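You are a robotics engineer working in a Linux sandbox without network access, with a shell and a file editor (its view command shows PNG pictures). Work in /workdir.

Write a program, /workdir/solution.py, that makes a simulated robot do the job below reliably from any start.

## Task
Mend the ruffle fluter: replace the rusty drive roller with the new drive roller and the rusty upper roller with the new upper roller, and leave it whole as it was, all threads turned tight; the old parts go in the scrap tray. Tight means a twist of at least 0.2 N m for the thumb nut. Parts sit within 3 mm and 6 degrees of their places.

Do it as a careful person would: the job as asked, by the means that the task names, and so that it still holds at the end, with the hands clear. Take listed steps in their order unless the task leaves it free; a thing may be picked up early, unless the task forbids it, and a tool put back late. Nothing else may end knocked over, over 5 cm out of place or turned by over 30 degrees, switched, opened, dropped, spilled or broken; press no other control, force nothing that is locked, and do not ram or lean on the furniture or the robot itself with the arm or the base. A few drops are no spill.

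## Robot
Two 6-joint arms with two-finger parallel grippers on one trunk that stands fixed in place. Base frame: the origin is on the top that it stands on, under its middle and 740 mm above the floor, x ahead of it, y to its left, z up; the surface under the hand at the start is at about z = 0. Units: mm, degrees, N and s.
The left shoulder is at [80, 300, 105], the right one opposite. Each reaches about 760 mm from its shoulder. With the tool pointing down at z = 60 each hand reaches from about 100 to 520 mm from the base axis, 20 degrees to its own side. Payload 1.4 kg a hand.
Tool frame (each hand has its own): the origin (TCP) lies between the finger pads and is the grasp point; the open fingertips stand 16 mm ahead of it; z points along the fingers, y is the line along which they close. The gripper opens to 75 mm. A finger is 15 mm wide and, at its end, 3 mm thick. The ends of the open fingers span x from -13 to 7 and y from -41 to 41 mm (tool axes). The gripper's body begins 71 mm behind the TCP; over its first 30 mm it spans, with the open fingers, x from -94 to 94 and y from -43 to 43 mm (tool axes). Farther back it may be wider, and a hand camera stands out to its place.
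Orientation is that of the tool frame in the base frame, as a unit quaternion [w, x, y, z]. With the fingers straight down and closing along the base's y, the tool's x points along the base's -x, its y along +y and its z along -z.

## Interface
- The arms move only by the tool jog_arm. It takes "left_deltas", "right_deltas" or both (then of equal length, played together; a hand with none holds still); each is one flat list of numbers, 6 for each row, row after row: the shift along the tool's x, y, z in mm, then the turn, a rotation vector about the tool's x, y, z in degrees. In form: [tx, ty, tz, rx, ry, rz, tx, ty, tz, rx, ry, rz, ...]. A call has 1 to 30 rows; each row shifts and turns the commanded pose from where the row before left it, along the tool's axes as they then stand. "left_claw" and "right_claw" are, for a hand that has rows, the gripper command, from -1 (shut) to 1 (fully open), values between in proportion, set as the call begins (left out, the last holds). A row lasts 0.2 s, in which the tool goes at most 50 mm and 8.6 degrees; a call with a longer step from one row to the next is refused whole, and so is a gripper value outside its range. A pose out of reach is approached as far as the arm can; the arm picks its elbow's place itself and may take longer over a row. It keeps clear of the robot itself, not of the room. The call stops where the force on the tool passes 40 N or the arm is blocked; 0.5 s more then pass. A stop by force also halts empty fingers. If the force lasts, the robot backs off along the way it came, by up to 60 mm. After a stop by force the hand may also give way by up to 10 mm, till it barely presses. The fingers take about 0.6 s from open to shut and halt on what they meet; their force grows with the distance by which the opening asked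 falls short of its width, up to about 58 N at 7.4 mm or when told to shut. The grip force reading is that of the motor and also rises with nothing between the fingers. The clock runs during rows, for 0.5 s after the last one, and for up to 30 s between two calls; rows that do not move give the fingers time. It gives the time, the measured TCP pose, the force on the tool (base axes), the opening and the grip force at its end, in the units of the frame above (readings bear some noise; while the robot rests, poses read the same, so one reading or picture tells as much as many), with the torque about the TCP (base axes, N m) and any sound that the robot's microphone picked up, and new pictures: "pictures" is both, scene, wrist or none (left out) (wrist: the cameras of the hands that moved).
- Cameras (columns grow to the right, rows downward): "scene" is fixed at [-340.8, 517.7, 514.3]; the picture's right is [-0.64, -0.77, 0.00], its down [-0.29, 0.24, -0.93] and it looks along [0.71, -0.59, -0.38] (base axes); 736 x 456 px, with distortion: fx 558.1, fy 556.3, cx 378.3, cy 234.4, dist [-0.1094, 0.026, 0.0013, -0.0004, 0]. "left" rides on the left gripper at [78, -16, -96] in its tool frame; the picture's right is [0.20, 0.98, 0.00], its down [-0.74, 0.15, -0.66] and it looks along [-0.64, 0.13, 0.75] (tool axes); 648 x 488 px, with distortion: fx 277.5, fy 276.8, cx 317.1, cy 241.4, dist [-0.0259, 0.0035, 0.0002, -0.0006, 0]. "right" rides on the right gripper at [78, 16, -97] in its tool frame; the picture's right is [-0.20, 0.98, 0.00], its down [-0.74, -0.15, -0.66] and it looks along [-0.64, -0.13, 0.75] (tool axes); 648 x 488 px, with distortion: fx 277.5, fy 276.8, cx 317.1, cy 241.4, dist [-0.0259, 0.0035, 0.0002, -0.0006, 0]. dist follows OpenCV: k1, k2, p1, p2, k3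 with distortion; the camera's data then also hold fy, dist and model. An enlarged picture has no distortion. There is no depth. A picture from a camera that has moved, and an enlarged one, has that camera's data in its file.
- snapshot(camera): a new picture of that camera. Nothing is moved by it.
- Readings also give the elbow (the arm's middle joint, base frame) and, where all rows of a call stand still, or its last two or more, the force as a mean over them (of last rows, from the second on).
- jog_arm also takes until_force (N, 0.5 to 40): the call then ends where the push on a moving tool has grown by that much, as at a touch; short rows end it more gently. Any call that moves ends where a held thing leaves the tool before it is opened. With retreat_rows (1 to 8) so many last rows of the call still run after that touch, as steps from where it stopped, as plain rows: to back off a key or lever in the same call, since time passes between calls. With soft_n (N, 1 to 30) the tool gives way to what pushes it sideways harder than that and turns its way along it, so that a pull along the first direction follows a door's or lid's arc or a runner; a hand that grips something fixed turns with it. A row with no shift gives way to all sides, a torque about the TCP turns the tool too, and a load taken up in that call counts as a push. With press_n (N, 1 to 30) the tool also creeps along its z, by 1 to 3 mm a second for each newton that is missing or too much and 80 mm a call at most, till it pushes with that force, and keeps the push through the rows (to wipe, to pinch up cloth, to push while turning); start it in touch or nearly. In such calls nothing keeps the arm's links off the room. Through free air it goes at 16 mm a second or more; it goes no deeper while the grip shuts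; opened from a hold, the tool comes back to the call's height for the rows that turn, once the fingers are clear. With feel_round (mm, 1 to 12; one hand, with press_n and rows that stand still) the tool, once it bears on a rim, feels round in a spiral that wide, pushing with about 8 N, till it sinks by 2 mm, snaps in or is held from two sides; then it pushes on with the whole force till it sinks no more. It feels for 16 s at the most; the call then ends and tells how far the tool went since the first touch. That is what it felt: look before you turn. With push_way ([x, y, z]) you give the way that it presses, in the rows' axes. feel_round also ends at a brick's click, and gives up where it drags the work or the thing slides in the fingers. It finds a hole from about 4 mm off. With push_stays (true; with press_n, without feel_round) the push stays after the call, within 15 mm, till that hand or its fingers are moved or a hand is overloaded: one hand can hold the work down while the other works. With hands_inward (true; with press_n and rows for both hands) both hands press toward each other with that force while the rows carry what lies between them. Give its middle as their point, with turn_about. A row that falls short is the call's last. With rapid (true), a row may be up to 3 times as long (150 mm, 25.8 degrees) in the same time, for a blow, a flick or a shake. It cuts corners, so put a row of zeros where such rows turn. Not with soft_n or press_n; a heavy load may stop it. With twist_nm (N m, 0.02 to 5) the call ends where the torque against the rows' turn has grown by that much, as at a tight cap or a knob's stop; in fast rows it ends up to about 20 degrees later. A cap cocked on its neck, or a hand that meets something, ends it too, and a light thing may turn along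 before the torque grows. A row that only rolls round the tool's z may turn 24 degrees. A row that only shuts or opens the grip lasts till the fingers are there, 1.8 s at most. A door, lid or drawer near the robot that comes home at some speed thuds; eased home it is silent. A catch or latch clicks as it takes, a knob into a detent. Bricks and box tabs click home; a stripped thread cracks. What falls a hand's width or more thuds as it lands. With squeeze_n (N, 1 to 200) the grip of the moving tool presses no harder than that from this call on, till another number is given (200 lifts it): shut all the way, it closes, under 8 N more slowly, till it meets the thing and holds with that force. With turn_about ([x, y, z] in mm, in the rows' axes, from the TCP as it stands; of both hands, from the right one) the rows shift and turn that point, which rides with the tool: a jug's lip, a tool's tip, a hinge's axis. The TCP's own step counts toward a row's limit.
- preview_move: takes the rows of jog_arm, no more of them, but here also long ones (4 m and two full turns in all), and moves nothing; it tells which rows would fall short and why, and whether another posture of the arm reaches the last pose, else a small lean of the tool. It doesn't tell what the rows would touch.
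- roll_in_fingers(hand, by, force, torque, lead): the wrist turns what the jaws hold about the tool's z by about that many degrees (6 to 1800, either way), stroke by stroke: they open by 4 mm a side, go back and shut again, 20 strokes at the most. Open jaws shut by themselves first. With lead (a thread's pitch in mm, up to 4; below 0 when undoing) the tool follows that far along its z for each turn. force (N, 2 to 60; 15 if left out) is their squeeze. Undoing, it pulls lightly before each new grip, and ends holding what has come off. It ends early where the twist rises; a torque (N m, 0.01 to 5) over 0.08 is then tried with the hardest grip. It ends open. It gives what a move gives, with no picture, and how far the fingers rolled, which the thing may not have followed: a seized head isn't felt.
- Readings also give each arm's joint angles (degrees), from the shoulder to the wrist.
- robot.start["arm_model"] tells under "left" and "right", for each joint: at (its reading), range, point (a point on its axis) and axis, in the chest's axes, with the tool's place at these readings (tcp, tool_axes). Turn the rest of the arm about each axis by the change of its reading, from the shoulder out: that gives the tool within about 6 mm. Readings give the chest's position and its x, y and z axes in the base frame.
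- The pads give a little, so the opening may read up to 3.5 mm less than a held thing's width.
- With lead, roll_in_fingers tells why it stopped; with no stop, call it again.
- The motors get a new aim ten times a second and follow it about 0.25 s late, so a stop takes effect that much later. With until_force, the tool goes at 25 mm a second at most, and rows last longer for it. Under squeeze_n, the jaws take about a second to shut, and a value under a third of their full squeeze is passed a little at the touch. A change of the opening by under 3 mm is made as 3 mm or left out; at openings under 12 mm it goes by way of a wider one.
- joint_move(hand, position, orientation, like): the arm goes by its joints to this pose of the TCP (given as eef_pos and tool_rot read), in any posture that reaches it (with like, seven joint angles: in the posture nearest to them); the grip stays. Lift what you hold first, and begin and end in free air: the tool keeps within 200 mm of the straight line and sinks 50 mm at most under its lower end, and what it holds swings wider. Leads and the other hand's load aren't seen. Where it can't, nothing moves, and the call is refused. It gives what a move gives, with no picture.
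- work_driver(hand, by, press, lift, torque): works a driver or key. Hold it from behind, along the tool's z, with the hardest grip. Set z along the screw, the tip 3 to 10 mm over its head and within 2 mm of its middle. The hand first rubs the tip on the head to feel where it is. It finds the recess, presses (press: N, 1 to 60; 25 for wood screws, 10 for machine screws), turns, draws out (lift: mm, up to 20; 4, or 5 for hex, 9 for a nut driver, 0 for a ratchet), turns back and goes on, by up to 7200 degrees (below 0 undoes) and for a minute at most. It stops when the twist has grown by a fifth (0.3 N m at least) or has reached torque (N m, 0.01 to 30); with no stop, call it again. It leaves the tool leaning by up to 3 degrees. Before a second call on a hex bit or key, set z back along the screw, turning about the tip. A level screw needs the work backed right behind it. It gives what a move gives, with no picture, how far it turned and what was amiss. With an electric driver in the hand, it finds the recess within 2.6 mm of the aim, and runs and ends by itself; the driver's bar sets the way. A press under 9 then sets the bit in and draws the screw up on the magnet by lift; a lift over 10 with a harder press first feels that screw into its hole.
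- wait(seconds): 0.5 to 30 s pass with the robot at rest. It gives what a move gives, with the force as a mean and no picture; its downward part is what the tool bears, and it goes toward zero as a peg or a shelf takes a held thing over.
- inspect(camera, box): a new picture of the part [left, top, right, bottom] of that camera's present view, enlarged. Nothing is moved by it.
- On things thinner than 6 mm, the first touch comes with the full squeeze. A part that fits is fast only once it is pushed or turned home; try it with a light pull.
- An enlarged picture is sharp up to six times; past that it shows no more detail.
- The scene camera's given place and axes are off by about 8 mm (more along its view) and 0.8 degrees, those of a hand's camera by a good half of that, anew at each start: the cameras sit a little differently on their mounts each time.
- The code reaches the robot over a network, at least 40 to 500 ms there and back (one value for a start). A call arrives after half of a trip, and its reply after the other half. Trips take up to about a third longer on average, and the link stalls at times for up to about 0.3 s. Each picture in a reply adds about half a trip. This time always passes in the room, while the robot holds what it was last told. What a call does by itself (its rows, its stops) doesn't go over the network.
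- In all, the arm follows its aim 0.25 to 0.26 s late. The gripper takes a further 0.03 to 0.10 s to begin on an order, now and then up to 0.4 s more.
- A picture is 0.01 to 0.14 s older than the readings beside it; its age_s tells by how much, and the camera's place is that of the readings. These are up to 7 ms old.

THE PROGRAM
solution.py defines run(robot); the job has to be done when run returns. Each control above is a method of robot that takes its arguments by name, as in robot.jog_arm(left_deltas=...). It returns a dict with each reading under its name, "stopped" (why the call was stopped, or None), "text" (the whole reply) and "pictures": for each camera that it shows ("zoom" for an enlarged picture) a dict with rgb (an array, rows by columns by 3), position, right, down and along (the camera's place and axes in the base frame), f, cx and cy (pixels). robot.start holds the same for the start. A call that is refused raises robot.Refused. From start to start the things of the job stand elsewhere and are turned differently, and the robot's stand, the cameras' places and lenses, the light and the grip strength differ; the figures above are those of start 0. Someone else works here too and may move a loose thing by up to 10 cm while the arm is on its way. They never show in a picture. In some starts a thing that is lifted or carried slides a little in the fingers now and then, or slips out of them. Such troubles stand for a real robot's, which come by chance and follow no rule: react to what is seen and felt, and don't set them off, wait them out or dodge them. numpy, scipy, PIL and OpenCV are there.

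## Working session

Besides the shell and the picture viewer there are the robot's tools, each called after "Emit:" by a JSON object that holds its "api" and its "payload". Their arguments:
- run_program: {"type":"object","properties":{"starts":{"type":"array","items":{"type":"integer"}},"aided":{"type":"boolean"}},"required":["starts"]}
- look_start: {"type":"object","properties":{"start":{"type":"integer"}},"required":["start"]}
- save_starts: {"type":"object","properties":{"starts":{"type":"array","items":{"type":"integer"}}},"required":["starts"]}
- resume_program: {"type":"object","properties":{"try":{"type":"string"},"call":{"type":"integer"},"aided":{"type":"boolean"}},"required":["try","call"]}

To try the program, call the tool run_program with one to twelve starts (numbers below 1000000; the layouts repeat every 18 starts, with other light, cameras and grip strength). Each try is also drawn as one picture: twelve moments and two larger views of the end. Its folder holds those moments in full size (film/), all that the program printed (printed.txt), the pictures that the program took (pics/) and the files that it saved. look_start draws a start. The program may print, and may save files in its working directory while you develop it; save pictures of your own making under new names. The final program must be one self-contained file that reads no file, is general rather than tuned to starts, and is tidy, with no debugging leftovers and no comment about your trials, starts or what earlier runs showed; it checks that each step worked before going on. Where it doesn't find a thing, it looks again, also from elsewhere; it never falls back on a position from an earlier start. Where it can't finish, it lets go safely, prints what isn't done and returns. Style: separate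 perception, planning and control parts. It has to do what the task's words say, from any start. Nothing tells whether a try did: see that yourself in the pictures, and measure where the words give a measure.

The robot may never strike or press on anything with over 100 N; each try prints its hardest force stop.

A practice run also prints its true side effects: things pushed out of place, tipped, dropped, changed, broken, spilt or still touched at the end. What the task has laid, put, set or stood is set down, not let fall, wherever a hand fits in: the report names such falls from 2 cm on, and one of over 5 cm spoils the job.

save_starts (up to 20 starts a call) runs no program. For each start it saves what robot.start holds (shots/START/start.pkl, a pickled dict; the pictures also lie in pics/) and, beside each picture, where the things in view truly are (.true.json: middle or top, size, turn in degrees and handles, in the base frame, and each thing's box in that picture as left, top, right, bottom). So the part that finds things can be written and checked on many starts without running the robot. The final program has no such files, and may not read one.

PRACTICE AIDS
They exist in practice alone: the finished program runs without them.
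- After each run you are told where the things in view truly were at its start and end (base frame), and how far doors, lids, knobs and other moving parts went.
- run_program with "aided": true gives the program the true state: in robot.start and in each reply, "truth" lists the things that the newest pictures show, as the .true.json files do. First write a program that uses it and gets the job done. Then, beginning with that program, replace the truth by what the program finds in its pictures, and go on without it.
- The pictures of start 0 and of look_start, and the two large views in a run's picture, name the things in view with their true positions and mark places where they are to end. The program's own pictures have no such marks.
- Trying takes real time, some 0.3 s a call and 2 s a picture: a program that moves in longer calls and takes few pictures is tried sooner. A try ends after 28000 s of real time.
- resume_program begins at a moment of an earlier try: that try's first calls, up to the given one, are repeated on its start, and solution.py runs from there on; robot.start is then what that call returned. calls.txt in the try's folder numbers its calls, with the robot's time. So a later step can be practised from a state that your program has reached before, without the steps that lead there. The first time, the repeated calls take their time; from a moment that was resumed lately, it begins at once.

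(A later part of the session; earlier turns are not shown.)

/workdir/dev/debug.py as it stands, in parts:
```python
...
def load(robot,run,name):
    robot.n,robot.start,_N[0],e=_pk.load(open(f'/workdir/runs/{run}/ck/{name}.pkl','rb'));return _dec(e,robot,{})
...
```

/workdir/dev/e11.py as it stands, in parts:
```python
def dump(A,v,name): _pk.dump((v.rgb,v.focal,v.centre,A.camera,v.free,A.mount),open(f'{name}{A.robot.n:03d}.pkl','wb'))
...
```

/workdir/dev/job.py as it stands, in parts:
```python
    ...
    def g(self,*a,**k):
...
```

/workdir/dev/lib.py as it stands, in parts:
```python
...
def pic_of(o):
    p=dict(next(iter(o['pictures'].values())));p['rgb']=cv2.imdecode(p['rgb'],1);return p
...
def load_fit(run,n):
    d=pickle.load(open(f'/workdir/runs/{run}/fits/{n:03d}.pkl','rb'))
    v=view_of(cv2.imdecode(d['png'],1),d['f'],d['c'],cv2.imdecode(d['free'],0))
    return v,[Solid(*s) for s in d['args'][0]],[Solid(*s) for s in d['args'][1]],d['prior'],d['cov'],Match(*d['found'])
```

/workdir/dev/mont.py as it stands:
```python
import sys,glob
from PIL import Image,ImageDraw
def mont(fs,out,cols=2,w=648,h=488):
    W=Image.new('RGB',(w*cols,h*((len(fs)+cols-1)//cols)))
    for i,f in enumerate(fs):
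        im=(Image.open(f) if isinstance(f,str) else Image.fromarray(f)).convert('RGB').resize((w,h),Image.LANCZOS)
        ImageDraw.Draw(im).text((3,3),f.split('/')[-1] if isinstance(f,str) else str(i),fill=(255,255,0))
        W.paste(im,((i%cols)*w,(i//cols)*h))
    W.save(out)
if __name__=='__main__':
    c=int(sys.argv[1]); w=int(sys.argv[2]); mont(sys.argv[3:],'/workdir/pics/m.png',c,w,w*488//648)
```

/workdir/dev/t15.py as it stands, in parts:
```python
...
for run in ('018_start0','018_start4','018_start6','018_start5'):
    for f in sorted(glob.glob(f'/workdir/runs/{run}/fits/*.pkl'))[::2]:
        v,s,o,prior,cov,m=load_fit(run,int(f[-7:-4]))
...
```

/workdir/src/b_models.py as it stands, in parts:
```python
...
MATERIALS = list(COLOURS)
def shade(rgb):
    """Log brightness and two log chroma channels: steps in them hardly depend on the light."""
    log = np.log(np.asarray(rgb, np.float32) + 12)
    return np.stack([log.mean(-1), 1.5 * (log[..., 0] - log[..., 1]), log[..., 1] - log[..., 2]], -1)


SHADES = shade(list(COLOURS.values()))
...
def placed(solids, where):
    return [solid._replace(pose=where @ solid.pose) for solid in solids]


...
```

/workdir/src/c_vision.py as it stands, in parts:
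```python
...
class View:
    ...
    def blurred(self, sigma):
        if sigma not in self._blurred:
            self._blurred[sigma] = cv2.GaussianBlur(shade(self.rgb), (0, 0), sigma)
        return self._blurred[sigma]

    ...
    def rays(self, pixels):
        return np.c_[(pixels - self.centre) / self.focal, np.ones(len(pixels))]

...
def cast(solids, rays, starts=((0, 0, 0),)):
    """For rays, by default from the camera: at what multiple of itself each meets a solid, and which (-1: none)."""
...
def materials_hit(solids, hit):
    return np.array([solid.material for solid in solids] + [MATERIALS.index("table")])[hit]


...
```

View /workdir/pics/m.png

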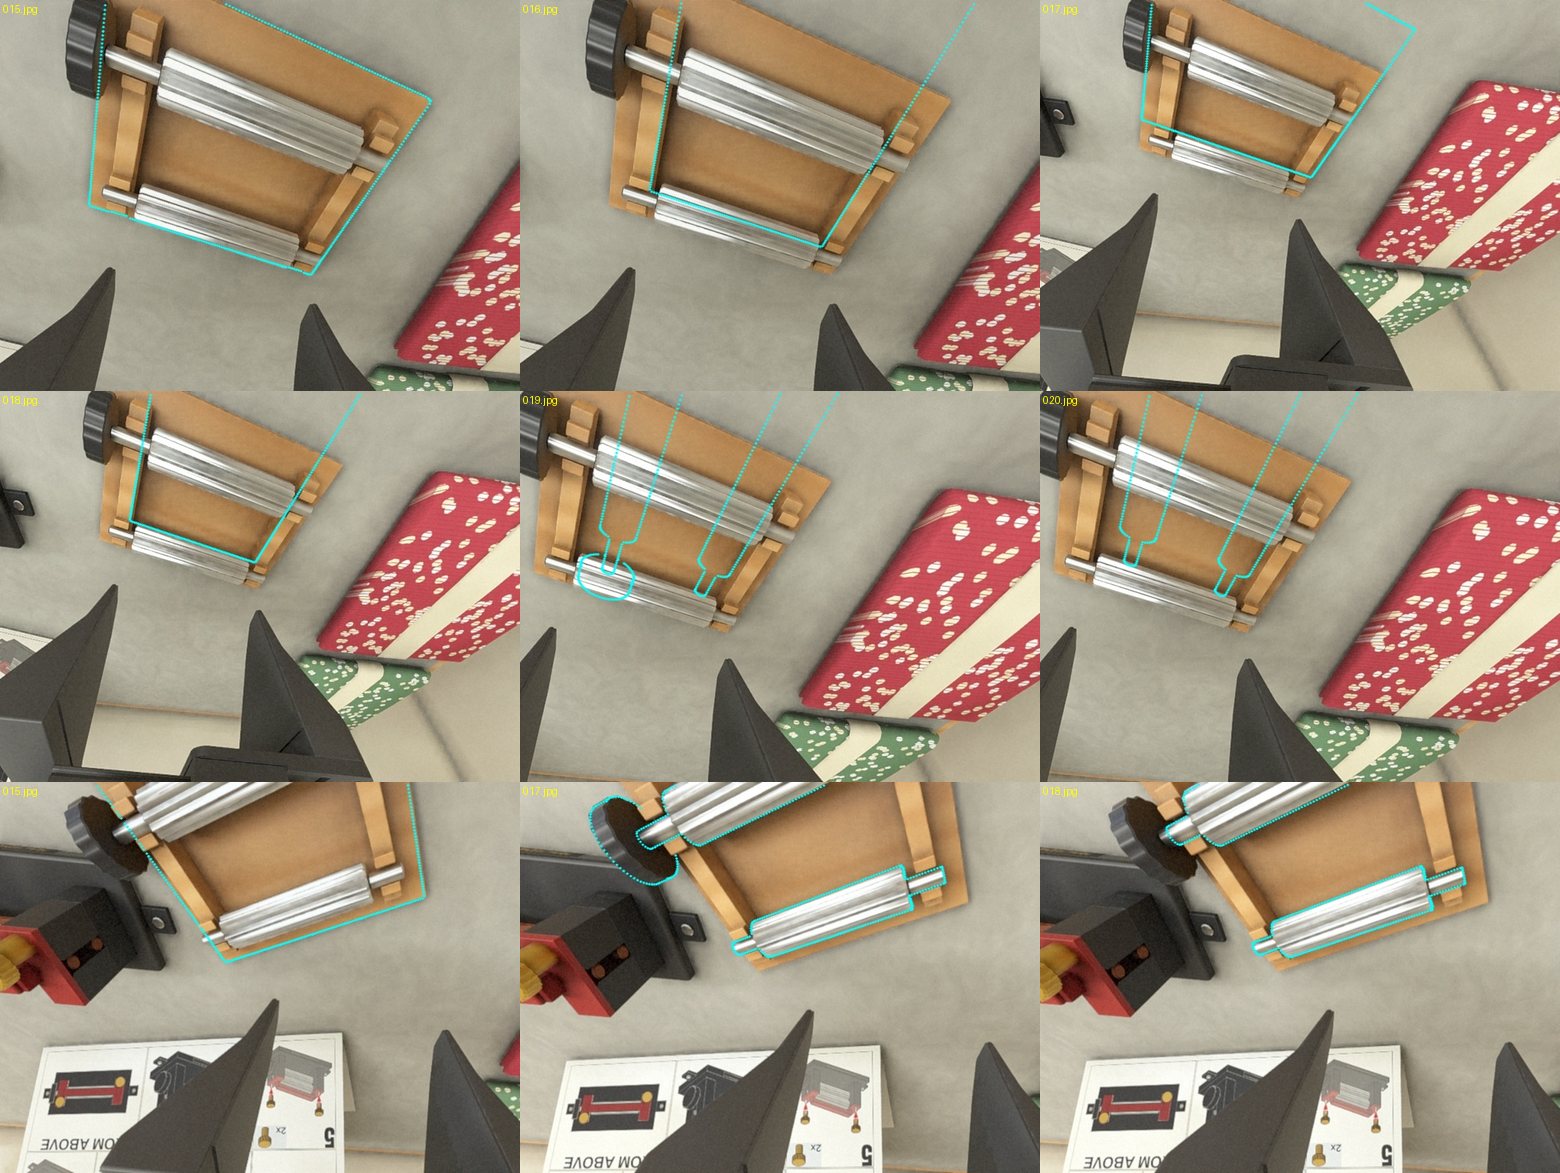

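```bash
cd /workdir && ls runs/025_start28 && cat > dev/t18.py <<'E'
from lib import *
import os,random
out={m:[] for m in MATERIALS};random.seed(0)
for run in sorted(glob.glob('/workdir/runs/025_*')):
    run=os.path.basename(run)
    fs=sorted(glob.glob(f'/workdir/runs/{run}/fits/*.pkl'))
    for f in fs:
        d=pickle.load(open(f,'rb'))
        if d['found'][2]<0.7: continue
        mats={MATERIALS[s[3]] for s in d['args'][0]}
        if 'steel' not in mats and 'wood' not in mats and random.random()<.5: continue
        if len(d['args'][0])>12 and random.random()<.7: continue
        v,S,O,prior,cov,m=load_fit(run,int(f[-7:-4]))
        S=placed(S,m.pose);g=np.stack(np.meshgrid(np.arange(4,644,8),np.arange(4,484,8)),-1);px=g.reshape(-1,2)
        dep,hit=cast(S+O,v.rays(px));mat=materials_hit(S+O,hit);own=(hit>=0)&(hit<len(S))
        M=mat.reshape(g.shape[:2]).astype(np.uint8);k=np.ones((3,3),np.uint8);core=(cv2.erode(M,k)==cv2.dilate(M,k)).ravel()&(v.free[px[:,1],px[:,0]]>0)
        sh=v.blurred(1)[px[:,1],px[:,0]]
        for i,n in enumerate(MATERIALS):
            sel=core&(mat==i)&(own if i else (dep>0)&(px[:,1]<300))
            if sel.sum(): x=sh[sel];out[n].append(x[np.random.permutation(len(x))[:60]])
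pickle.dump(out,open('/workdir/dev/shades.pkl','wb'))
for n,L in out.items():
    if L:
        x=np.vstack(L);print(n,len(L),SHADES[MATERIALS.index(n)],*[np.percentile(x[:,c],[2,10,50,90,98]) for c in range(3)])
E
cd dev && time python3 t18.py
```

```text
calls.txt
ck
film
film.png
fits
log.txt
pics
printed.txt
rec
solution.py
table 659 [4.91 0.02 0.1 ] [3.77 4.48 4.89 5.19 5.32] [-0.07 -0.02  0.05  0.13  0.19] [-0.    0.03  0.11  0.16  0.2 ]
black 193 [3.78 0.   0.  ] [2.83 3.09 3.72 4.27 4.54] [-0.09 -0.04  0.04  0.13  0.27] [-0.06 -0.03  0.03  0.1   0.17]
red 160 [ 4.07  1.96 -0.08] [3.35 3.7  4.05 4.36 4.61] [0.91 1.24 1.66 1.94 2.05] [-0.03  0.01  0.07  0.12  0.15]
brass 332 [4.43 0.43 1.09] [3.37 3.61 4.04 4.44 5.01] [0.28 0.41 0.51 0.72 1.57] [0.57 0.79 0.97 1.09 1.21]
steel 162 [5.22 0.   0.03] [3.82 4.4  5.02 5.54 5.58] [-0.04 -0.01  0.02  0.12  0.19] [-0.03 -0.    0.05  0.15  0.19]
rust 134 [4.02 0.88 0.27] [3.17 3.54 4.01 4.29 4.43] [0.54 0.69 0.85 0.95 1.  ] [0.14 0.22 0.3  0.37 0.4 ]
rusty knob 25 [3.76 0.73 0.11] [2.82 2.97 3.46 4.37 4.55] [0.29 0.45 0.61 0.78 0.84] [-0.04  0.01  0.08  0.14  0.18]
wood 10 [4.67 0.56 0.59] [3.36 3.82 4.51 4.98 5.48] [-0.02  0.02  0.52  0.65  0.76] [-0.01  0.04  0.46  0.56  0.62]
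blue 36 [ 4.43 -0.83 -0.45] [3.47 3.9  4.39 4.78 4.97] [-0.87 -0.73 -0.56 -0.28  0.88] [-0.54 -0.48 -0.4  -0.26  0.32]
mirror 66 [5.22 0.   0.03] [3.33 3.61 4.06 4.28 4.42] [0.07 0.11 0.19 0.64 0.67] [0.05 0.09 0.15 0.56 0.59]
real	0m40.213s
user	0m37.707s
sys	0m1.736s
```

```bash
cd /workdir && cat > dev/t19.py <<'E'
from lib import *
import os
for run in sorted(glob.glob('/workdir/runs/025_*')):
    fs=sorted(glob.glob(run+'/rec/*.pkl'));res={'left':[],'right':[]}
    for f in fs:
        name,kw,o=pickle.load(open(f,'rb'))
        if name=='snapshot':
            p=pic_of(o);sh=cv2.GaussianBlur(shade(p['rgb']),(0,0),1)[:330:4,::4]
            plain=(np.linalg.norm(sh[...,1:],axis=2)<.6)&(sh[...,0]>4.2)
            res[kw['camera']].append(np.median(sh[plain],0))
    print(os.path.basename(run),*[(h,len(r),np.percentile(np.array(r)[:,0],[0,25,50,75,100]),np.median(r,0)[1:],np.std(r,0)[1:]) for h,r in res.items()])
E
cd dev && time python3 t19.py | sed 's/array//g'
```

```text
025_start19 ('left', 27, ([4.78, 4.85, 4.87, 4.92, 4.97]), ([0.05, 0.11], dtype=float32), ([0.01, 0.01], dtype=float32)) ('right', 36, ([4.62, 4.73, 4.76, 4.8 , 4.88]), ([0.09, 0.11], dtype=float32), ([0., 0.], dtype=float32))
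025_start20 ('left', 20, ([4.79, 4.89, 4.93, 4.96, 5.03]), ([0.07, 0.11], dtype=float32), ([0.  , 0.01], dtype=float32)) ('right', 27, ([4.72, 4.8 , 4.88, 4.92, 4.98]), ([0.04, 0.1 ], dtype=float32), ([0.  , 0.01], dtype=float32))
025_start21 ('left', 23, ([4.64, 4.68, 4.73, 4.76, 4.87]), ([0.06, 0.15], dtype=float32), ([0.01, 0.01], dtype=float32)) ('right', 37, ([4.58, 4.66, 4.69, 4.75, 4.84]), ([0.08, 0.14], dtype=float32), ([0., 0.], dtype=float32))
025_start22 ('left', 23, ([4.85, 4.93, 5.  , 5.03, 5.14]), ([-0.  ,  0.07], dtype=float32), ([0.  , 0.01], dtype=float32)) ('right', 31, ([4.77, 4.91, 4.94, 4.98, 5.03]), ([-0.07,  0.03], dtype=float32), ([0., 0.], dtype=float32))
025_start23 ('left', 21, ([4.85, 4.91, 4.96, 5.01, 5.1 ]), ([0.16, 0.14], dtype=float32), ([0.01, 0.01], dtype=float32)) ('right', 25, ([4.7 , 4.8 , 4.85, 4.92, 4.96]), ([0.08, 0.11], dtype=float32), ([0., 0.], dtype=float32))
025_start24 ('left', 21, ([4.7 , 4.8 , 4.83, 4.9 , 4.99]), ([0.05, 0.09], dtype=float32), ([0.01, 0.01], dtype=float32)) ('right', 26, ([4.56, 4.68, 4.73, 4.78, 4.86]), ([0.15, 0.13], dtype=float32), ([0., 0.], dtype=float32))
025_start25 ('left', 25, ([4.7 , 4.77, 4.8 , 4.83, 4.93]), ([0.03, 0.07], dtype=float32), ([0.  , 0.01], dtype=float32)) ('right', 36, ([4.61, 4.77, 4.81, 4.85, 4.92]), ([-0.01,  0.06], dtype=float32), ([0.  , 0.01], dtype=float32))
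025_start26 ('left', 21, ([4.76, 4.86, 4.88, 4.93, 5.  ]), ([0.03, 0.13], dtype=float32), ([0.01, 0.01], dtype=float32)) ('right', 28, ([4.84, 4.89, 4.93, 4.97, 5.06]), ([0.07, 0.13], dtype=float32), ([0.  , 0.01], dtype=float32))
025_start27 ('left', 11, ([4.87, 4.93, 4.96, 5.02, 5.08]), ([0.05, 0.13], dtype=float32), ([0.01, 0.01], dtype=float32)) ('right', 13, ([4.88, 4.92, 4.93, 4.97, 5.04]), ([0.11, 0.12], dtype=float32), ([0.01, 0.01], dtype=float32))
025_start28 ('left', 25, ([4.88, 5.01, 5.05, 5.09, 5.15]), ([0.02, 0.08], dtype=float32), ([0.  , 0.01], dtype=float32)) ('right', 13, ([4.93, 4.96, 5.01, 5.05, 5.19]), ([0.03, 0.08], dtype=float32), ([0.  , 0.01], dtype=float32))
025_start30 ('left', 26, ([4.77, 4.9 , 4.93, 4.97, 5.05]), ([0.02, 0.04], dtype=float32), ([0.  , 0.01], dtype=float32)) ('right', 26, ([4.79, 4.86, 4.92, 4.97, 5.05]), ([-0.02,  0.01], dtype=float32), ([0., 0.], dtype=float32))
025_start34 ('left', 21, ([4.63, 4.73, 4.76, 4.8 , 4.96]), ([0.1 , 0.13], dtype=float32), ([0.  , 0.01], dtype=float32)) ('right', 17, ([4.71, 4.75, 4.78, 4.83, 4.88]), ([0.11, 0.15], dtype=float32), ([0., 0.], dtype=float32))
real	0m8.774s
user	0m6.983s
sys	0m1.234s
```

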